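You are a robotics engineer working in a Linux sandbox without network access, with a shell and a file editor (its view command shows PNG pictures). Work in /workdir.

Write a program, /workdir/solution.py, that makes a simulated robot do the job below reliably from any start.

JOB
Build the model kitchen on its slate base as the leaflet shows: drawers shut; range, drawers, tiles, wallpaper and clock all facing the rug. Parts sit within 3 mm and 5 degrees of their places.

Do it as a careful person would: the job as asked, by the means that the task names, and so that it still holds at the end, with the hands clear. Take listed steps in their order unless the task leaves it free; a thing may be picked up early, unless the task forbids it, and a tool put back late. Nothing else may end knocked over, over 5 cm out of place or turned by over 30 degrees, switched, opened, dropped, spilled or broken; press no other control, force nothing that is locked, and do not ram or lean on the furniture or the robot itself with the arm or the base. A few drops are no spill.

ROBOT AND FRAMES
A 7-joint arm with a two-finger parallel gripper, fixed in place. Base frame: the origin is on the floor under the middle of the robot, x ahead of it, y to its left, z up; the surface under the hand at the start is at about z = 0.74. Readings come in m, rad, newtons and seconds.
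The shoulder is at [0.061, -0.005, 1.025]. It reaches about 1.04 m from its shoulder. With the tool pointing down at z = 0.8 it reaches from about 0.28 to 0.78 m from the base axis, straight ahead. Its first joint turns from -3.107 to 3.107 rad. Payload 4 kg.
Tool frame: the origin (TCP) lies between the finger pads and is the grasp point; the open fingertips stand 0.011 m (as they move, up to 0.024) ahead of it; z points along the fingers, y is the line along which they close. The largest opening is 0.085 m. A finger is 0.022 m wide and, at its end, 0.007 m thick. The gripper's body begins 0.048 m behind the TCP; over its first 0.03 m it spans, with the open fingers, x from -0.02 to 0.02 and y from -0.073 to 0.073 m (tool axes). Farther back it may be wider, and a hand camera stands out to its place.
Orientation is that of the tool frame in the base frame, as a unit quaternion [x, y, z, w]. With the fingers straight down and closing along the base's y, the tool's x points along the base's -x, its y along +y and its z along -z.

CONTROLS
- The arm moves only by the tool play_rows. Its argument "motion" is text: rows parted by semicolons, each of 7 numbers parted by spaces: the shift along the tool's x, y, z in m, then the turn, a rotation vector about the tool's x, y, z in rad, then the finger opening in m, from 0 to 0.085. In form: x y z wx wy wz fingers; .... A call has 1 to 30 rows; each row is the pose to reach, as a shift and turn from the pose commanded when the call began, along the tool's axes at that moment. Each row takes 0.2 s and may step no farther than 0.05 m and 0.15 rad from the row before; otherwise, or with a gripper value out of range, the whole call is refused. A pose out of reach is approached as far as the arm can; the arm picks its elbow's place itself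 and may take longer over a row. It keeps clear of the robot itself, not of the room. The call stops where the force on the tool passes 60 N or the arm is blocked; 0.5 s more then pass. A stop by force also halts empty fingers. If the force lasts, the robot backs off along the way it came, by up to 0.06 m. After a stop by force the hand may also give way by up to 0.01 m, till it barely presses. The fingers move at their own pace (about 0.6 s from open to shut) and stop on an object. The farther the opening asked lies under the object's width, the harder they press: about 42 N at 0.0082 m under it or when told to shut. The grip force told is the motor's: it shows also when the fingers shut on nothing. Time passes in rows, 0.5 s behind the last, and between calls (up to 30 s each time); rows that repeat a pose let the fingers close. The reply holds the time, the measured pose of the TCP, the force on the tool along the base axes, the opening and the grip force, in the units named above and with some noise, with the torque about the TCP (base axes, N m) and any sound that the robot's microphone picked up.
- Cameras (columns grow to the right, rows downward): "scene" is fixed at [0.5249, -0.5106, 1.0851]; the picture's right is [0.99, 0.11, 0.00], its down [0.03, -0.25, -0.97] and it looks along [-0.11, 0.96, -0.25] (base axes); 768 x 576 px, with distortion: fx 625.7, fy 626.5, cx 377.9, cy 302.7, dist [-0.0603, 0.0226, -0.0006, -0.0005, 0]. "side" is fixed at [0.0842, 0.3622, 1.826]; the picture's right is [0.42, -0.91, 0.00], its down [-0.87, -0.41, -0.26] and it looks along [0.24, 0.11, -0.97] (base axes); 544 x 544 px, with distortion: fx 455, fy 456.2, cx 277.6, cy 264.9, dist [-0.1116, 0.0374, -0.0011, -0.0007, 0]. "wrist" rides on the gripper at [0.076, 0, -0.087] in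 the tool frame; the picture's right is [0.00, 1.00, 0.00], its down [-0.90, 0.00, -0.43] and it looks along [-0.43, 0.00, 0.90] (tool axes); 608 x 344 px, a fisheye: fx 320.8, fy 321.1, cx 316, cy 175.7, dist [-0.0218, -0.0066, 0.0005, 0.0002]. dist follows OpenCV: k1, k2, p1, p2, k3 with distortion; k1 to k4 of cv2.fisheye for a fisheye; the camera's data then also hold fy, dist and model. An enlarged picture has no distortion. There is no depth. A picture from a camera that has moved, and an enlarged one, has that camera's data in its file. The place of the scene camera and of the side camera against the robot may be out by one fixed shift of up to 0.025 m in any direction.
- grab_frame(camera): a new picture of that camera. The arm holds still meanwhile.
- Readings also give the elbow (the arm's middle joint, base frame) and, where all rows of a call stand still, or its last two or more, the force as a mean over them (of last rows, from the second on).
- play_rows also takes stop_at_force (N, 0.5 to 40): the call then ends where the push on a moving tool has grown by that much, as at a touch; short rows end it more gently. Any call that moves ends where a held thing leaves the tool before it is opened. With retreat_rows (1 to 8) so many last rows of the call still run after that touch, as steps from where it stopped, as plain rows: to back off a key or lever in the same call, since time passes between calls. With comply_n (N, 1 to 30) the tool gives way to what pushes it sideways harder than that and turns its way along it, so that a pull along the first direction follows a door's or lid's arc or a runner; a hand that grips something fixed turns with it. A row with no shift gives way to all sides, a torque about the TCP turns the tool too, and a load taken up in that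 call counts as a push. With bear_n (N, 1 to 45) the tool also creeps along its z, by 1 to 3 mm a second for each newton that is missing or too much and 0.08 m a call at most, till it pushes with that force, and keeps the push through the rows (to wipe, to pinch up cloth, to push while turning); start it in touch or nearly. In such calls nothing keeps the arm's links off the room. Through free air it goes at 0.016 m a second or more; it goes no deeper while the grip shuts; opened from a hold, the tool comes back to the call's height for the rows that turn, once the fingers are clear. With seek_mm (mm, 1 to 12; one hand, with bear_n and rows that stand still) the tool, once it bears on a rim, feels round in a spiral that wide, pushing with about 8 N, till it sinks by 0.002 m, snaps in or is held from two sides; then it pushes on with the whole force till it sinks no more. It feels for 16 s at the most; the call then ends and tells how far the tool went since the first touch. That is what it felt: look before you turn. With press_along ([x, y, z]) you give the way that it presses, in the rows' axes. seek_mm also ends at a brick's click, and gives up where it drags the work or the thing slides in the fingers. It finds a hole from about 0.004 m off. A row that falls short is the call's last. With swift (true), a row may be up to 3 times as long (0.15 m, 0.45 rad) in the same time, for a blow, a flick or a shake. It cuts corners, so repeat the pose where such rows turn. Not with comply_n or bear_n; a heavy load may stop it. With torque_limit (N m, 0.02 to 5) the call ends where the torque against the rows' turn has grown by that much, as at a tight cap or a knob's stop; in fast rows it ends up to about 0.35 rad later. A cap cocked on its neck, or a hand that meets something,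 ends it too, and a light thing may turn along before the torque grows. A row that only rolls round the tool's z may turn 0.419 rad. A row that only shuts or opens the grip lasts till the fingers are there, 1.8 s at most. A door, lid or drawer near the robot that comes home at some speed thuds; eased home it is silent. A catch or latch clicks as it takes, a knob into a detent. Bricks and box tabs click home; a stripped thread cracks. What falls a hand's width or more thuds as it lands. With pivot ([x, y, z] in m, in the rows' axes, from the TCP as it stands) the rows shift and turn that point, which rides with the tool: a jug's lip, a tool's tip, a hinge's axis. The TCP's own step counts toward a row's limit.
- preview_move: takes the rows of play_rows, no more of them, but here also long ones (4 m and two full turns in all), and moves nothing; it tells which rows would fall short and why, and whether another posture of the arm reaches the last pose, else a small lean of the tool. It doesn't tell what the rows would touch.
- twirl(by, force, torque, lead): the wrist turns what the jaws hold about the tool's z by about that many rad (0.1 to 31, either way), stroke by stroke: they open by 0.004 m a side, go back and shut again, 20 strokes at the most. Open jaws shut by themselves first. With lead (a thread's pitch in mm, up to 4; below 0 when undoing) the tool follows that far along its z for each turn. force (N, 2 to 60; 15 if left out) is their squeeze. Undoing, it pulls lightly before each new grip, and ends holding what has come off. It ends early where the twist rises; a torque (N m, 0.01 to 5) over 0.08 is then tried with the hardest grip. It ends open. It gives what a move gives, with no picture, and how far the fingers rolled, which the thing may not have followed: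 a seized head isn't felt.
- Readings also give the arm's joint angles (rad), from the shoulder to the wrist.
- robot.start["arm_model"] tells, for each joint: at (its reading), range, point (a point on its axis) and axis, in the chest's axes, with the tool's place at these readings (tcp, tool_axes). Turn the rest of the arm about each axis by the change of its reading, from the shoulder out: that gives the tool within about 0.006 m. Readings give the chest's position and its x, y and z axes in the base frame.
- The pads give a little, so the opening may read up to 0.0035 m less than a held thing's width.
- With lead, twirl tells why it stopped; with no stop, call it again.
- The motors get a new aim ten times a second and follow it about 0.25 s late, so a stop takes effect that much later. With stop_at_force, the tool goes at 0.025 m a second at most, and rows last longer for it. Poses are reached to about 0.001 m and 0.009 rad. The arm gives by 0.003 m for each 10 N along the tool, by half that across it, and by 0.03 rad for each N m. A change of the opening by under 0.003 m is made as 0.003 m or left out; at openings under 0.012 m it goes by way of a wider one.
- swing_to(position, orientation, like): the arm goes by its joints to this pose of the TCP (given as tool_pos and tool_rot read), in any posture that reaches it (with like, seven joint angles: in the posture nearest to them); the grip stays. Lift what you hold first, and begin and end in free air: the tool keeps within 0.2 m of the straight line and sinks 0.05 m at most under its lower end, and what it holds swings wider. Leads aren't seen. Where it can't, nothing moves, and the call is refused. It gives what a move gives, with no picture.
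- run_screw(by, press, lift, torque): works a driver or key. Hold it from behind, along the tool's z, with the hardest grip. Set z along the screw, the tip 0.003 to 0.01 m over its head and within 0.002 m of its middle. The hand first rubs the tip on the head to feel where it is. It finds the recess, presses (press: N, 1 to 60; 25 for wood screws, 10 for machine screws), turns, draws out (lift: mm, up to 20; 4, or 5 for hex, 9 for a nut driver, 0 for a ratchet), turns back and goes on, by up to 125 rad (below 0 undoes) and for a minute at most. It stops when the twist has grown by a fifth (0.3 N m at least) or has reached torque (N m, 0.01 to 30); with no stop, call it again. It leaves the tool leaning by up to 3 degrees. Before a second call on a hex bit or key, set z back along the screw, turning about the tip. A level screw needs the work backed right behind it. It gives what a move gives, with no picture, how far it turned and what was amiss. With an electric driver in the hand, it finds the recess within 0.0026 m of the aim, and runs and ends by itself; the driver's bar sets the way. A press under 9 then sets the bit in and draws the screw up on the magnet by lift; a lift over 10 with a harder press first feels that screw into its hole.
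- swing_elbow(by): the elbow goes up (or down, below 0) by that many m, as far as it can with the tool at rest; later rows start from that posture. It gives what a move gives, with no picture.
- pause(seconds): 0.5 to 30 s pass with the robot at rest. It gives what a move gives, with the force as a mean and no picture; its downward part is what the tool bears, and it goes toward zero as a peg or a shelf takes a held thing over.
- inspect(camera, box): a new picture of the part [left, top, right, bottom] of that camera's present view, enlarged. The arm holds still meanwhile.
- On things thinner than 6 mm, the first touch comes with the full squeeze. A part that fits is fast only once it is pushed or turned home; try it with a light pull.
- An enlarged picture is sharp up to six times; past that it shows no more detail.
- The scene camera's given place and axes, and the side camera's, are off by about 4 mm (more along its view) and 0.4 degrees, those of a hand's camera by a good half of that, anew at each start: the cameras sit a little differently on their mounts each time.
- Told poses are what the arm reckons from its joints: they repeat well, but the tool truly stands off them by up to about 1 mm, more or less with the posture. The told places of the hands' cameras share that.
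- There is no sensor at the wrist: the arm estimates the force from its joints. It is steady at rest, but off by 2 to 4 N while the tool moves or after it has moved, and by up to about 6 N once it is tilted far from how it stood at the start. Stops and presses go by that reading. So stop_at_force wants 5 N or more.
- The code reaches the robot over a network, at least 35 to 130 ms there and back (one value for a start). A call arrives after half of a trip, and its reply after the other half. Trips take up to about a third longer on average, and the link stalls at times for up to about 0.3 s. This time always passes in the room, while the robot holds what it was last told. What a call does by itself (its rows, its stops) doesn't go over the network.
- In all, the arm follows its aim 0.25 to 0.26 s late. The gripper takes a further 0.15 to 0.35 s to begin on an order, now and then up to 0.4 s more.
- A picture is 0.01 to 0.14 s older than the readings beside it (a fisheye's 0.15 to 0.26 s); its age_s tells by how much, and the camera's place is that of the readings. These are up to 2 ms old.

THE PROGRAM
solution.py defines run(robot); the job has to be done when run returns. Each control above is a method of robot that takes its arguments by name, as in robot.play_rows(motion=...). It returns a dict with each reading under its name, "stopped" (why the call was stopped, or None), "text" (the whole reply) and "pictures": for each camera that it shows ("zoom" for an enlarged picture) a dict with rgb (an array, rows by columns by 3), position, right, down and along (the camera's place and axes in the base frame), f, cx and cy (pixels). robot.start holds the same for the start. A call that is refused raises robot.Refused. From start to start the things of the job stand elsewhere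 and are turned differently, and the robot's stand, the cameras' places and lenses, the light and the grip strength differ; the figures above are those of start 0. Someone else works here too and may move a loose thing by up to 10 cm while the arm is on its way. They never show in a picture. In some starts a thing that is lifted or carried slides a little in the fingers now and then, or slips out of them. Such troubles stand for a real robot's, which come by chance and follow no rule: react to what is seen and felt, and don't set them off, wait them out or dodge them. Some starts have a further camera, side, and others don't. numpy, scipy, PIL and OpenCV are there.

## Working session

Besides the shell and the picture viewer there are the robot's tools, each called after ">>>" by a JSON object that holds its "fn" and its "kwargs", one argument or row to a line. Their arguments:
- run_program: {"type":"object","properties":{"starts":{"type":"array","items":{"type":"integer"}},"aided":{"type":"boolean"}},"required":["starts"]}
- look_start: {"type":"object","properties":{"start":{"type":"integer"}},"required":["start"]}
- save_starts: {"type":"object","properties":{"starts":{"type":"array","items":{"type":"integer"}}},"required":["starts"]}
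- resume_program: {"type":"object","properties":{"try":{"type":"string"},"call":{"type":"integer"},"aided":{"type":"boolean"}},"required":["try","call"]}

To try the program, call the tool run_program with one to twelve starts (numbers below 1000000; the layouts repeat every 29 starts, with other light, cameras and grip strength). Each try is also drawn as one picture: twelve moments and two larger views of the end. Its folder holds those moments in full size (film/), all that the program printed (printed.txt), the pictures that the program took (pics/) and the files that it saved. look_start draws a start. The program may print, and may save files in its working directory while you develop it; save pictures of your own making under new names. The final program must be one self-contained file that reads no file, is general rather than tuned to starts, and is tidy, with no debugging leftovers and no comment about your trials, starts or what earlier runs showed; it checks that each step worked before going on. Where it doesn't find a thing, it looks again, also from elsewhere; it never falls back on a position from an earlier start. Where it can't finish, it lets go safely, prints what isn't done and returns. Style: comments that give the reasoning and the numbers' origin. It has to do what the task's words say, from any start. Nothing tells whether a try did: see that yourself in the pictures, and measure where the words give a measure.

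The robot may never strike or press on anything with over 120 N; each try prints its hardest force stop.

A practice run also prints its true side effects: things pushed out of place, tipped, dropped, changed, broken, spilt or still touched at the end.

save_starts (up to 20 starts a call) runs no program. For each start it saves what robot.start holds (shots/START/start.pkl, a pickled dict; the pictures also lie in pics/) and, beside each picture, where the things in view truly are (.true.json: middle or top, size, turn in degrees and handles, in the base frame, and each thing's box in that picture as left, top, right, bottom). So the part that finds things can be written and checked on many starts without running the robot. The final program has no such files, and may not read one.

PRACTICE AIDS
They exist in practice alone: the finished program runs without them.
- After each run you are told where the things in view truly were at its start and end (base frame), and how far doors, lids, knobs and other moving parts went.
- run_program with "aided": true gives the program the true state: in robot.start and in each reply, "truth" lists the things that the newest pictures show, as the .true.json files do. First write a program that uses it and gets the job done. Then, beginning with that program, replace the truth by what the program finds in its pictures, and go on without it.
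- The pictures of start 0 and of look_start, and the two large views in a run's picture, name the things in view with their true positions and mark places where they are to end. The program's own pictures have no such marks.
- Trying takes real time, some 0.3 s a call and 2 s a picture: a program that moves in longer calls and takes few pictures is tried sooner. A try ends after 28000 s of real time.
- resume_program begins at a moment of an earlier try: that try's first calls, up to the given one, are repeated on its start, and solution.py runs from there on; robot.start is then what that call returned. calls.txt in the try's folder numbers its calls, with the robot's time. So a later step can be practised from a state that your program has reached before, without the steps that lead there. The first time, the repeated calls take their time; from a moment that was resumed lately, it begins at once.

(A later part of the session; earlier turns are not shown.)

View /workdir/view/a.png

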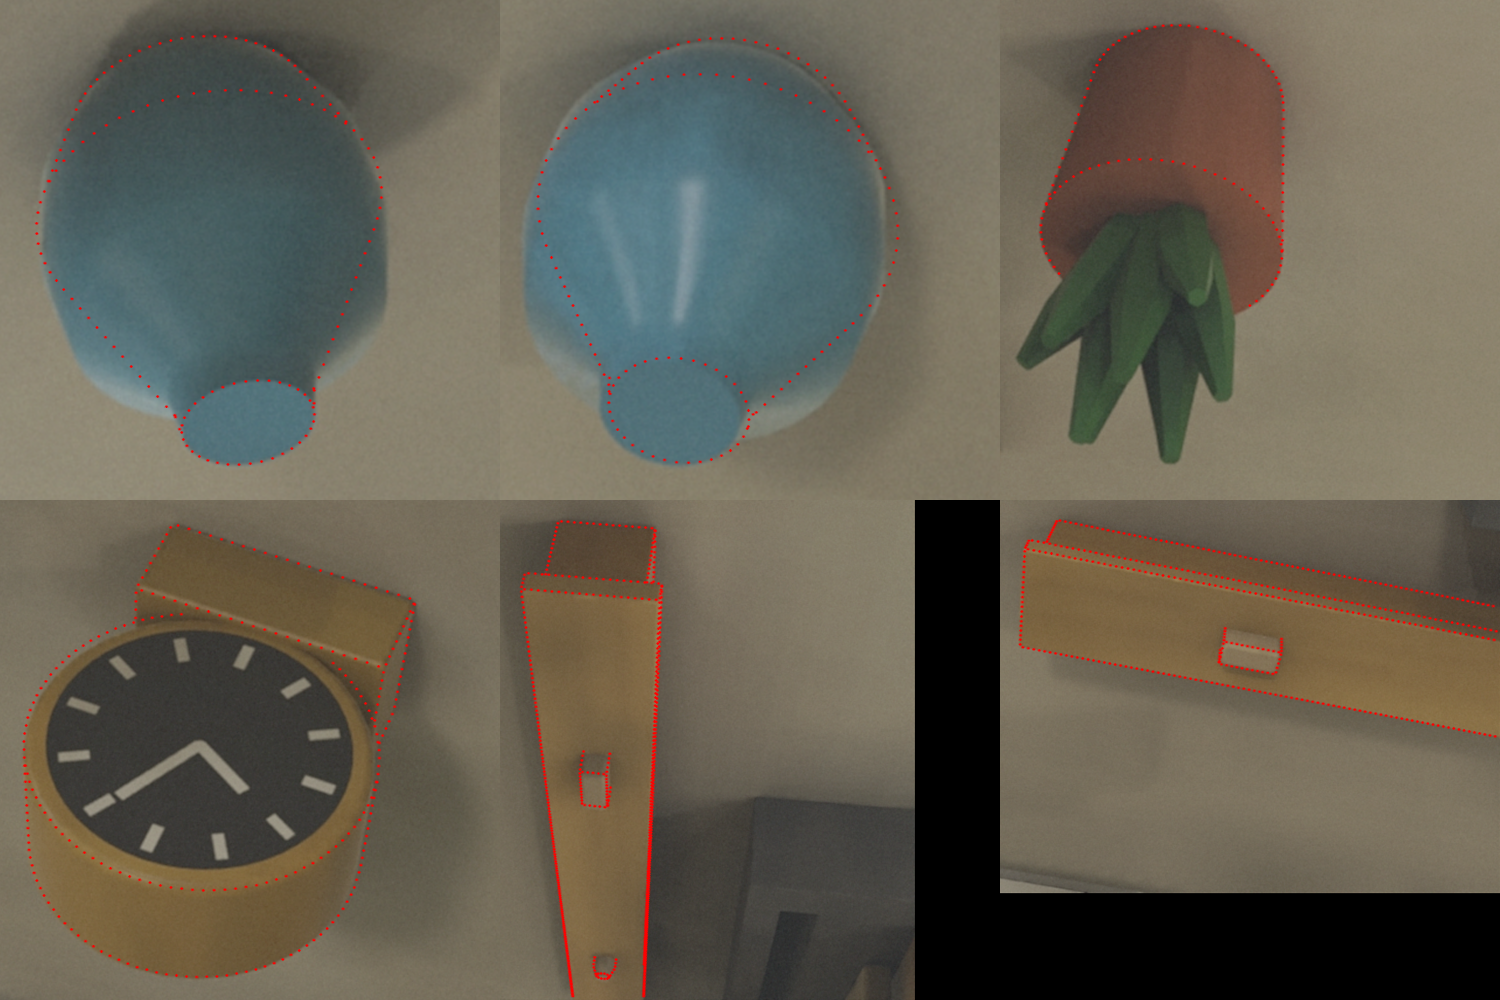

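```bash
cd /workdir && wc -l src/*.py dev/*.py
```

```text
   167 src/a_geom.py
   157 src/b_arm.py
   307 src/c_view.py
   142 src/d_parts.py
   203 src/e_world.py
    73 src/f_find.py
   231 src/g_scout.py
   119 src/h_grasp.py
   222 src/i_hand.py
   185 src/j_build.py
   198 src/k_panel.py
    52 src/l_job.py
   122 dev/base.py
     6 dev/d1.py
    15 dev/d2.py
     9 dev/d3.py
    17 dev/d4.py
    10 dev/d5.py
     8 dev/d6.py
    50 dev/fit.py
    10 dev/g1.py
    32 dev/h1.py
    44 dev/head.py
    18 dev/l1.py
     4 dev/l2.py
    30 dev/lib.py
    39 dev/m1.py
    22 dev/m2.py
    35 dev/m3.py
    20 dev/m4.py
    19 dev/m5.py
    10 dev/m6.py
    65 dev/meas.py
    10 dev/mont.py
     5 dev/my.py
    21 dev/p1.py
    16 dev/rect.py
     8 dev/s1.py
    11 dev/s2.py
     8 dev/sol_stock.py
     7 dev/t.py
     9 dev/t1.py
    11 dev/v.py
     6 dev/v1.py
    10 dev/v2.py
    52 dev/x008.py
  2815 total
```

```bash
cd /workdir && cat src/a_geom.py src/b_arm.py
```

```text
import copy
import functools
import itertools
from typing import NamedTuple

import cv2
import numpy as np
from scipy import fft
from scipy.optimize import least_squares
from scipy.spatial import ConvexHull
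from scipy.spatial.transform import Rotation

MM = 0.001
DEG = np.pi / 180
EX, EY, EZ = np.eye(3)


# ---------------------------------------------------------------- poses (4 x 4 matrices)

def unit(v):
    return v / np.maximum(np.linalg.norm(v, axis=-1, keepdims=True), 1e-12)


def turn(w):
    return cv2.Rodrigues(np.asarray(w, float))[0]


def turn_of(R):
    return Rotation.from_matrix(R[:3, :3]).as_rotvec()


def pose(p=(0, 0, 0), R=None):
    T = np.eye(4)
    T[:3, 3] = p
    if R is not None:
        T[:3, :3] = R
    return T


def flat(x, y, z, yaw=0.0):
    return pose((x, y, z), turn(EZ * yaw))


def spin(w):
    return pose(R=turn(w))


def inv(T):
    return pose(-T[:3, 3] @ T[:3, :3], T[:3, :3].T)


def apply(T, X):
    return np.asarray(X) @ T[:3, :3].T + T[:3, 3]


def moved(T, d):
    return pose(T[:3, 3] + d, T[:3, :3])


def yaw_of(T):
    return np.arctan2(T[1, 0], T[0, 0])


def wrap(a):
    return (a + np.pi) % (2 * np.pi) - np.pi


def between(A, B, s):
    return pose(A[:3, 3] + s * (B[:3, 3] - A[:3, 3]), A[:3, :3] @ turn(s * turn_of(inv(A) @ B)))


def apart(A, B):
    """Distance and angle between two poses."""
    return np.linalg.norm(A[:3, 3] - B[:3, 3]), np.linalg.norm(turn_of(inv(A) @ B))


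# ---------------------------------------------------------------- shapes (given in mm)

def box(x0, x1, y0, y1, z0, z1):
    return np.array(list(itertools.product((x0, x1), (y0, y1), (z0, z1))), float)


def lathe(profile, x=0.0, y=0.0, sides=36):
    """Corners of a convex round body with the given (radius, height) profile."""
    a = np.arange(sides) * 2 * np.pi / sides
    return np.vstack([np.c_[x + r * np.cos(a), y + r * np.sin(a), np.full(sides, z)] for r, z in profile])


class Shape:
    """A rigid thing as a union of convex solids, with points spaced along all its edges.

    `paint` lists strokes (from, to, normal) of patterns on a face; each is brighter on its left.
    `vague` solids stand for parts without a clear outline: they take up room and hide, no more.
    """

    def __init__(self, solids, paint=(), step=2.0, vague=()):
        sharp, solids = len(solids), [*solids, *vague]
        self.solids = [corners * MM for corners in solids]
        self.corners = np.vstack(self.solids)
        self.planes, edges = [], []
        for number, corners in enumerate(solids):
            hull = ConvexHull(corners * MM)
            self.planes.append(np.unique(hull.equations.round(7), axis=0))
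            for i, (tri, others) in enumerate(zip(hull.simplices, hull.neighbors)):
                for k, j in enumerate(others):
                    n1, n2 = hull.equations[i, :3], hull.equations[j, :3]
                    if i < j and n1 @ n2 < 0.9999:
                        edges.append((*np.delete(hull.points[tri], k, 0), n1, n2, np.zeros(3), number))
        for a, b, n in paint:
            a, b, n = np.array(a) * MM, np.array(b) * MM, np.array(n, float)
            edges.append((a, b, n, n, unit(np.cross(n, b - a)), -1))
        rows, owner = [], []
        for a, b, n1, n2, bright, number in edges:
            count = int(np.ceil(np.linalg.norm(b - a) / (step * MM) - 0.01))
            for s in (np.arange(count) + 0.5) / count:
                rows.append([a + s * (b - a), (b - a) / count, n1, n2, bright])
                owner.append(number)
        p, span, n1, n2, bright = np.array(rows).transpose(1, 0, 2)
        # An edge that lies flush against another solid of the same thing does not show.
        e = 0.05 * MM
        out1, out2 = unit(n1 - n2 * np.sum(n1 * n2, 1)[:, None]), unit(n2 - n1 * np.sum(n1 * n2, 1)[:, None])
        keep = np.ones(len(p), bool)
        for number, h in enumerate(self.planes):
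            for probe in (p + e * (out1 - n2), p + e * (out2 - n1)):
                keep &= ((probe @ h[:, :3].T + h[:, 3]).max(1) > 0) | np.isin(owner, (number, -1))
        self.p, self.span, self.n1, self.n2, self.bright = p[keep], span[keep], n1[keep], n2[keep], bright[keep]
        self.sharp = np.array(owner)[keep] < sharp
        self.crease = (np.sum(self.n1 * self.n2, 1) < np.cos(40 * DEG)) | self.bright.any(1)
        self.all_planes, self.first_plane = np.vstack(self.planes), np.cumsum([0] + [len(h) for h in self.planes[:-1]])
        self.lo, self.hi = self.corners.min(0), self.corners.max(0)
        self.middle, self.radius = (self.lo + self.hi) / 2, np.linalg.norm(self.hi - self.lo) / 2

    def distance(self, X):
        """Lower bound of the distance from the points to the shape; negative inside."""
        heights = X @ self.all_planes[:, :3].T + self.all_planes[:, 3]
        return np.maximum.reduceat(heights, self.first_plane, axis=1).min(1)

    def hides(self, X, eye, grow=-0.04 * MM):
        """Which of the points have this shape between them and the eye."""
        hidden = np.zeros(len(X), bool)
        sight = unit(X - eye)
        near = np.flatnonzero(np.linalg.norm(np.cross(sight, self.middle - eye), axis=1) < self.radius + abs(grow))
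        for h in self.planes if len(near) else ():
            at_point = X[near] @ h[:, :3].T + h[:, 3] - grow
            rate = h[:, :3] @ eye + h[:, 3] - grow - at_point
            s = -at_point / np.where(np.abs(rate) < 1e-12, 1e-12, rate)
            enter = np.where(rate < 0, s, 0).max(1).clip(0)
            leave = np.where(rate >= 0, s, 1).min(1)
            hidden[near[enter < leave]] = True
        return hidden


def transformed(shape, T):
    return Shape([apply(T, solid) / MM for solid in shape.solids])


def gap(a, A, b, B, limit):
    """The gap between shape a at pose A and shape b at pose B, or `limit` if it is wider."""
    D = inv(B) @ A
    corners = apply(D, a.corners)
    if (corners.min(0) > b.hi + limit).any() or (corners.max(0) < b.lo - limit).any():
        return limit
    for shape, X in ((b, apply(D, a.p)), (a, apply(inv(D), b.p))):
        X = X[((X > shape.lo - abs(limit)) & (X < shape.hi + abs(limit))).all(1)]
        if len(X):
            limit = min(limit, shape.distance(X).min())
    return limit


# ---------------------------------------------------------------- the arm and its hand

TABLE = 0.740
# Link lengths as robot.start["arm_model"] gives them: upper arm, forearm, wrist to TCP.
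SHOULDER = np.array([0.06, 0.0, 1.0247])
UPPER_ARM, FOREARM, HAND = 0.4208, 0.3143, 0.3095
REACH = 0.722  # of the wrist; leaves the elbow bent by 20 degrees, clear of the stretched posture
WIDE_OPEN = 0.085
DOWN = np.diag([1.0, -1.0, -1.0])  # fingers straight down, camera towards +x
CAMERA = pose((0.076, 0, -0.087), turn(EY * -0.4444) @ turn(EZ * np.pi / 2))  # in the tool frame


def joints(T):
    """Joint angles for a tool pose with the elbow at its highest; None where the arm cannot go."""
    w = T[:3, 3] - HAND * T[:3, 2] - SHOULDER
    d = np.linalg.norm(w)
    if d > REACH or np.hypot(w[0], w[1]) < 0.23 or d < 0.27:
        return None
    q1 = np.arctan2(w[1], w[0])
    q4 = np.arccos((d * d - UPPER_ARM ** 2 - FOREARM ** 2) / (2 * UPPER_ARM * FOREARM))
    q2 = np.arccos(w[2] / d) - np.arctan2(FOREARM * np.sin(q4), UPPER_ARM + FOREARM * np.cos(q4))
    W = (turn(EZ * q1) @ turn(EY * (q2 + q4))).T @ T[:3, :3]
    q5, q6, q7 = -np.arctan2(W[1, 2], W[0, 2]), np.arccos(np.clip(W[2, 2], -1, 1)), -np.arctan2(-W[2, 1], W[2, 0])
    # Joint 6 ends at 2.04 and joint 7 at 3.05; near q6 = 0 the wrist would flip over, near q2 = 0 the shoulder.
    if q2 < 0.05 or not 0.25 < q6 < 1.97 or abs(q5) > 2.0 or abs(q7) > 2.95:
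        return None
    return np.array([q1, q2, 0.0, q4, q5, q6, q7])


def fingertip(opening):
    """How far the fingertips stand ahead of the TCP: they swing on links 57 mm long."""
    return 0.0243 - 0.965 * (0.0569 - np.sqrt(0.05715 ** 2 - (opening / 2 - 0.005) ** 2))


def prism(x, outline):
    """A (y, z) outline drawn out from -x to x."""
    return np.array([(s * x, y, z) for s in (1, -1) for y, z in outline], float)


@functools.lru_cache(None)
def hand_shape(millimetres):
    """Fingers, linkage, body, camera and last arm link at that opening, as measured in pictures."""
    y, tip = millimetres / 2, fingertip(millimetres * MM) / MM
    crank_y, crank_z = np.interp(millimetres, (0, 30, 85), (62, 67, 70)), -np.interp(millimetres, (0, 30, 85), (63, 70, 90))
    finger = [prism(11, [(y, tip), (y + 7, tip), (y + 7, tip - 37.5), (y, tip - 37.5)]),
              prism(7.5, [(y + 7, tip - 6), (y + 13.5, tip - 7), (y + 17, tip - 38), (y + 7, tip - 38)]),
              prism(14, [(y + 5, tip - 38), (y + 14, tip - 33), (y + 31, tip - 41), (crank_y, crank_z),
                         (crank_y, crank_z - 14), (35, -105), (10, -60)]),
              prism(19.5, [(y + 3, tip - 49), (y + 16, tip - 46), (28, -75), (6, -62)])]
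    body = [box(-20, 20, -36, 36, -100, -48), lathe([(39, -150), (39, -92)], sides=10),
            lathe([(47, -370), (47, -150)], sides=10), box(-55, -30, -18, 18, -120, -80),
            box(32, 77, -43, 43, -162, -137)]
    camera = box(35, 98, -18, 18, -120, -80)
    seen = finger + [f * [1, -1, 1] for f in finger] + body[:1]
    return Shape(seen + body[1:] + [camera], step=5), Shape(seen, step=50)


def hand(opening):
    return hand_shape(round(opening / MM))[0]


class Arm:
    """The robot's calls in terms of tool poses in the base frame."""

    def __init__(self, robot):
        self.robot, self.lens = robot, robot.start["pictures"]["wrist"]
        self.mount = np.eye(4)  # where the wrist camera truly sits, against its told place
        self.offset = np.zeros(3)  # of the camera's told place against the tool's; up to 1 mm
        self.tag = ""  # DEV
        self.note(robot.start)
        self.aim, self.grip, self.stop = self.tool, WIDE_OPEN, None

    def note(self, reply):
        self.reply, self.opening = reply, reply["opening"]
        self.tool = pose(reply["tool_pos"] + self.offset, Rotation.from_quat(reply["tool_rot"]).as_matrix())
        self.force = np.array(reply.get("mean force", reply["wrist_force"]))
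        for key in set(reply) - KNOWN:  # DEV
            log("  REPLY", key, reply[key])  # DEV

    def pause(self, seconds=0.5):
        self.note(self.robot.pause(seconds=seconds))

    def follow(self, poses, stride=0.035, pressing=False, **options):
        """Goes through the poses in straight lines; tells whether it got to the end.

        Rows count from the commanded pose, so that is tracked here; only after a stop, or where
        the arm fell short, is it taken anew from the readings. A pressing arm gives like a
        spring and is meant to stay behind its aim.
        """
        rows, last = [], self.aim
        for T in poses:
            far, angle = apart(last, T)
            count = int(max(1, np.ceil(far / stride), np.ceil(angle / 0.12)))
            rows += [between(last, T, (k + 1) / count) for k in range(count)]
            last = T
        # 16 rows keep a call's turn under 2 rad, where rotation vectors still step evenly.
        for first in range(0, len(rows), 16):
            steps = [inv(self.aim) @ T for T in rows[first:first + 16]]
            motion = ";".join(" ".join(f"{v:.6f}" for v in (*D[:3, 3], *turn_of(D), self.grip)) for D in steps)
            self.note(self.robot.play_rows(motion=motion, **options))
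            end = self.aim @ steps[-1]
            self.aim, self.stop = pose(end[:3, 3], turn(turn_of(end))), self.reply["stopped"]
            if self.stop or not (pressing or self.arrived()):
                log("  short", self.stop, np.round(apart(self.tool, self.aim), 4), self.force)  # DEV
                self.pause()
                if self.stop or not self.arrived():
                    self.aim, self.stop = self.tool, self.stop or "short of its aim"
                    return False
        return True

    def arrived(self):
        far, angle = apart(self.tool, self.aim)
        return far < 4 * MM and angle < 0.03

        self.grip = float(np.clip(opening, 0, WIDE_OPEN))
        self.note(self.robot.play_rows(motion=f"0 0 0 0 0 0 {self.grip:.4f}"))

    def pixel(self, X):
        """Where points show in the fisheye picture."""
        Y = apply(inv(self.tool @ CAMERA), X)
        r = np.maximum(np.hypot(Y[..., 0], Y[..., 1]), 1e-9)
        angle = np.arctan2(r, Y[..., 2])
        return (self.lens["f"] * angle / r)[..., None] * Y[..., :2] + [self.lens["cx"], self.lens["cy"]]

    def picture(self, X=None, half=1.0):
        """An enlarged picture of what lies within `half` (m) of the point X, or of the middle."""
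        self.pause()  # the picture is 0.2 s old, and the arm takes a while over its last millimetre
        size = np.array(self.lens["rgb"].shape[1::-1])
        middle, span = size / 2, size[1] / 2
        if X is not None:
            far = np.linalg.norm(X - apply(self.tool, CAMERA[:3, 3]))
            span = np.clip(self.lens["f"] * np.arctan(half / far), size[1] / 10, span)
            middle = np.clip(self.pixel(X), span, size - span)
        reply = self.robot.inspect(camera="wrist", box=[int(round(v)) for v in (*(middle - span), *(middle + span))])
        view = View(reply["pictures"]["zoom"], self.mount, self.opening)
        SAVED.append(dict(tag=self.tag, pic=view.picture, opening=self.opening))  # DEV
        # Poses are counted as the camera's places are, so that what is seen can be aimed at.
        shift = view.tool[:3, 3] - self.tool[:3, 3]
        self.offset, self.aim, self.tool = self.offset + shift, moved(self.aim, shift), view.tool
        return view


def polar(T):
    """A tool pose as bearing, radius, height, lean (two numbers) and roll, seen from the shoulder."""
    x, y, _ = T[:3, 3] - SHOULDER
    bearing = np.arctan2(y, x)
    R = turn(EZ * -bearing) @ T[:3, :3]
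    lean = unit(np.cross(-EZ, R[:, 2])) * np.arccos(np.clip(-R[2, 2], -1, 1))
    return np.array([bearing, np.hypot(x, y), T[2, 3], lean[0], lean[1], yaw_of(turn(-lean) @ R)])


def from_polar(c):
    R = turn(EZ * c[0]) @ turn([c[3], c[4], 0]) @ turn(EZ * c[5]) @ DOWN
    return pose((SHOULDER[0] + c[1] * np.cos(c[0]), SHOULDER[1] + c[1] * np.sin(c[0]), c[2]), R)
```

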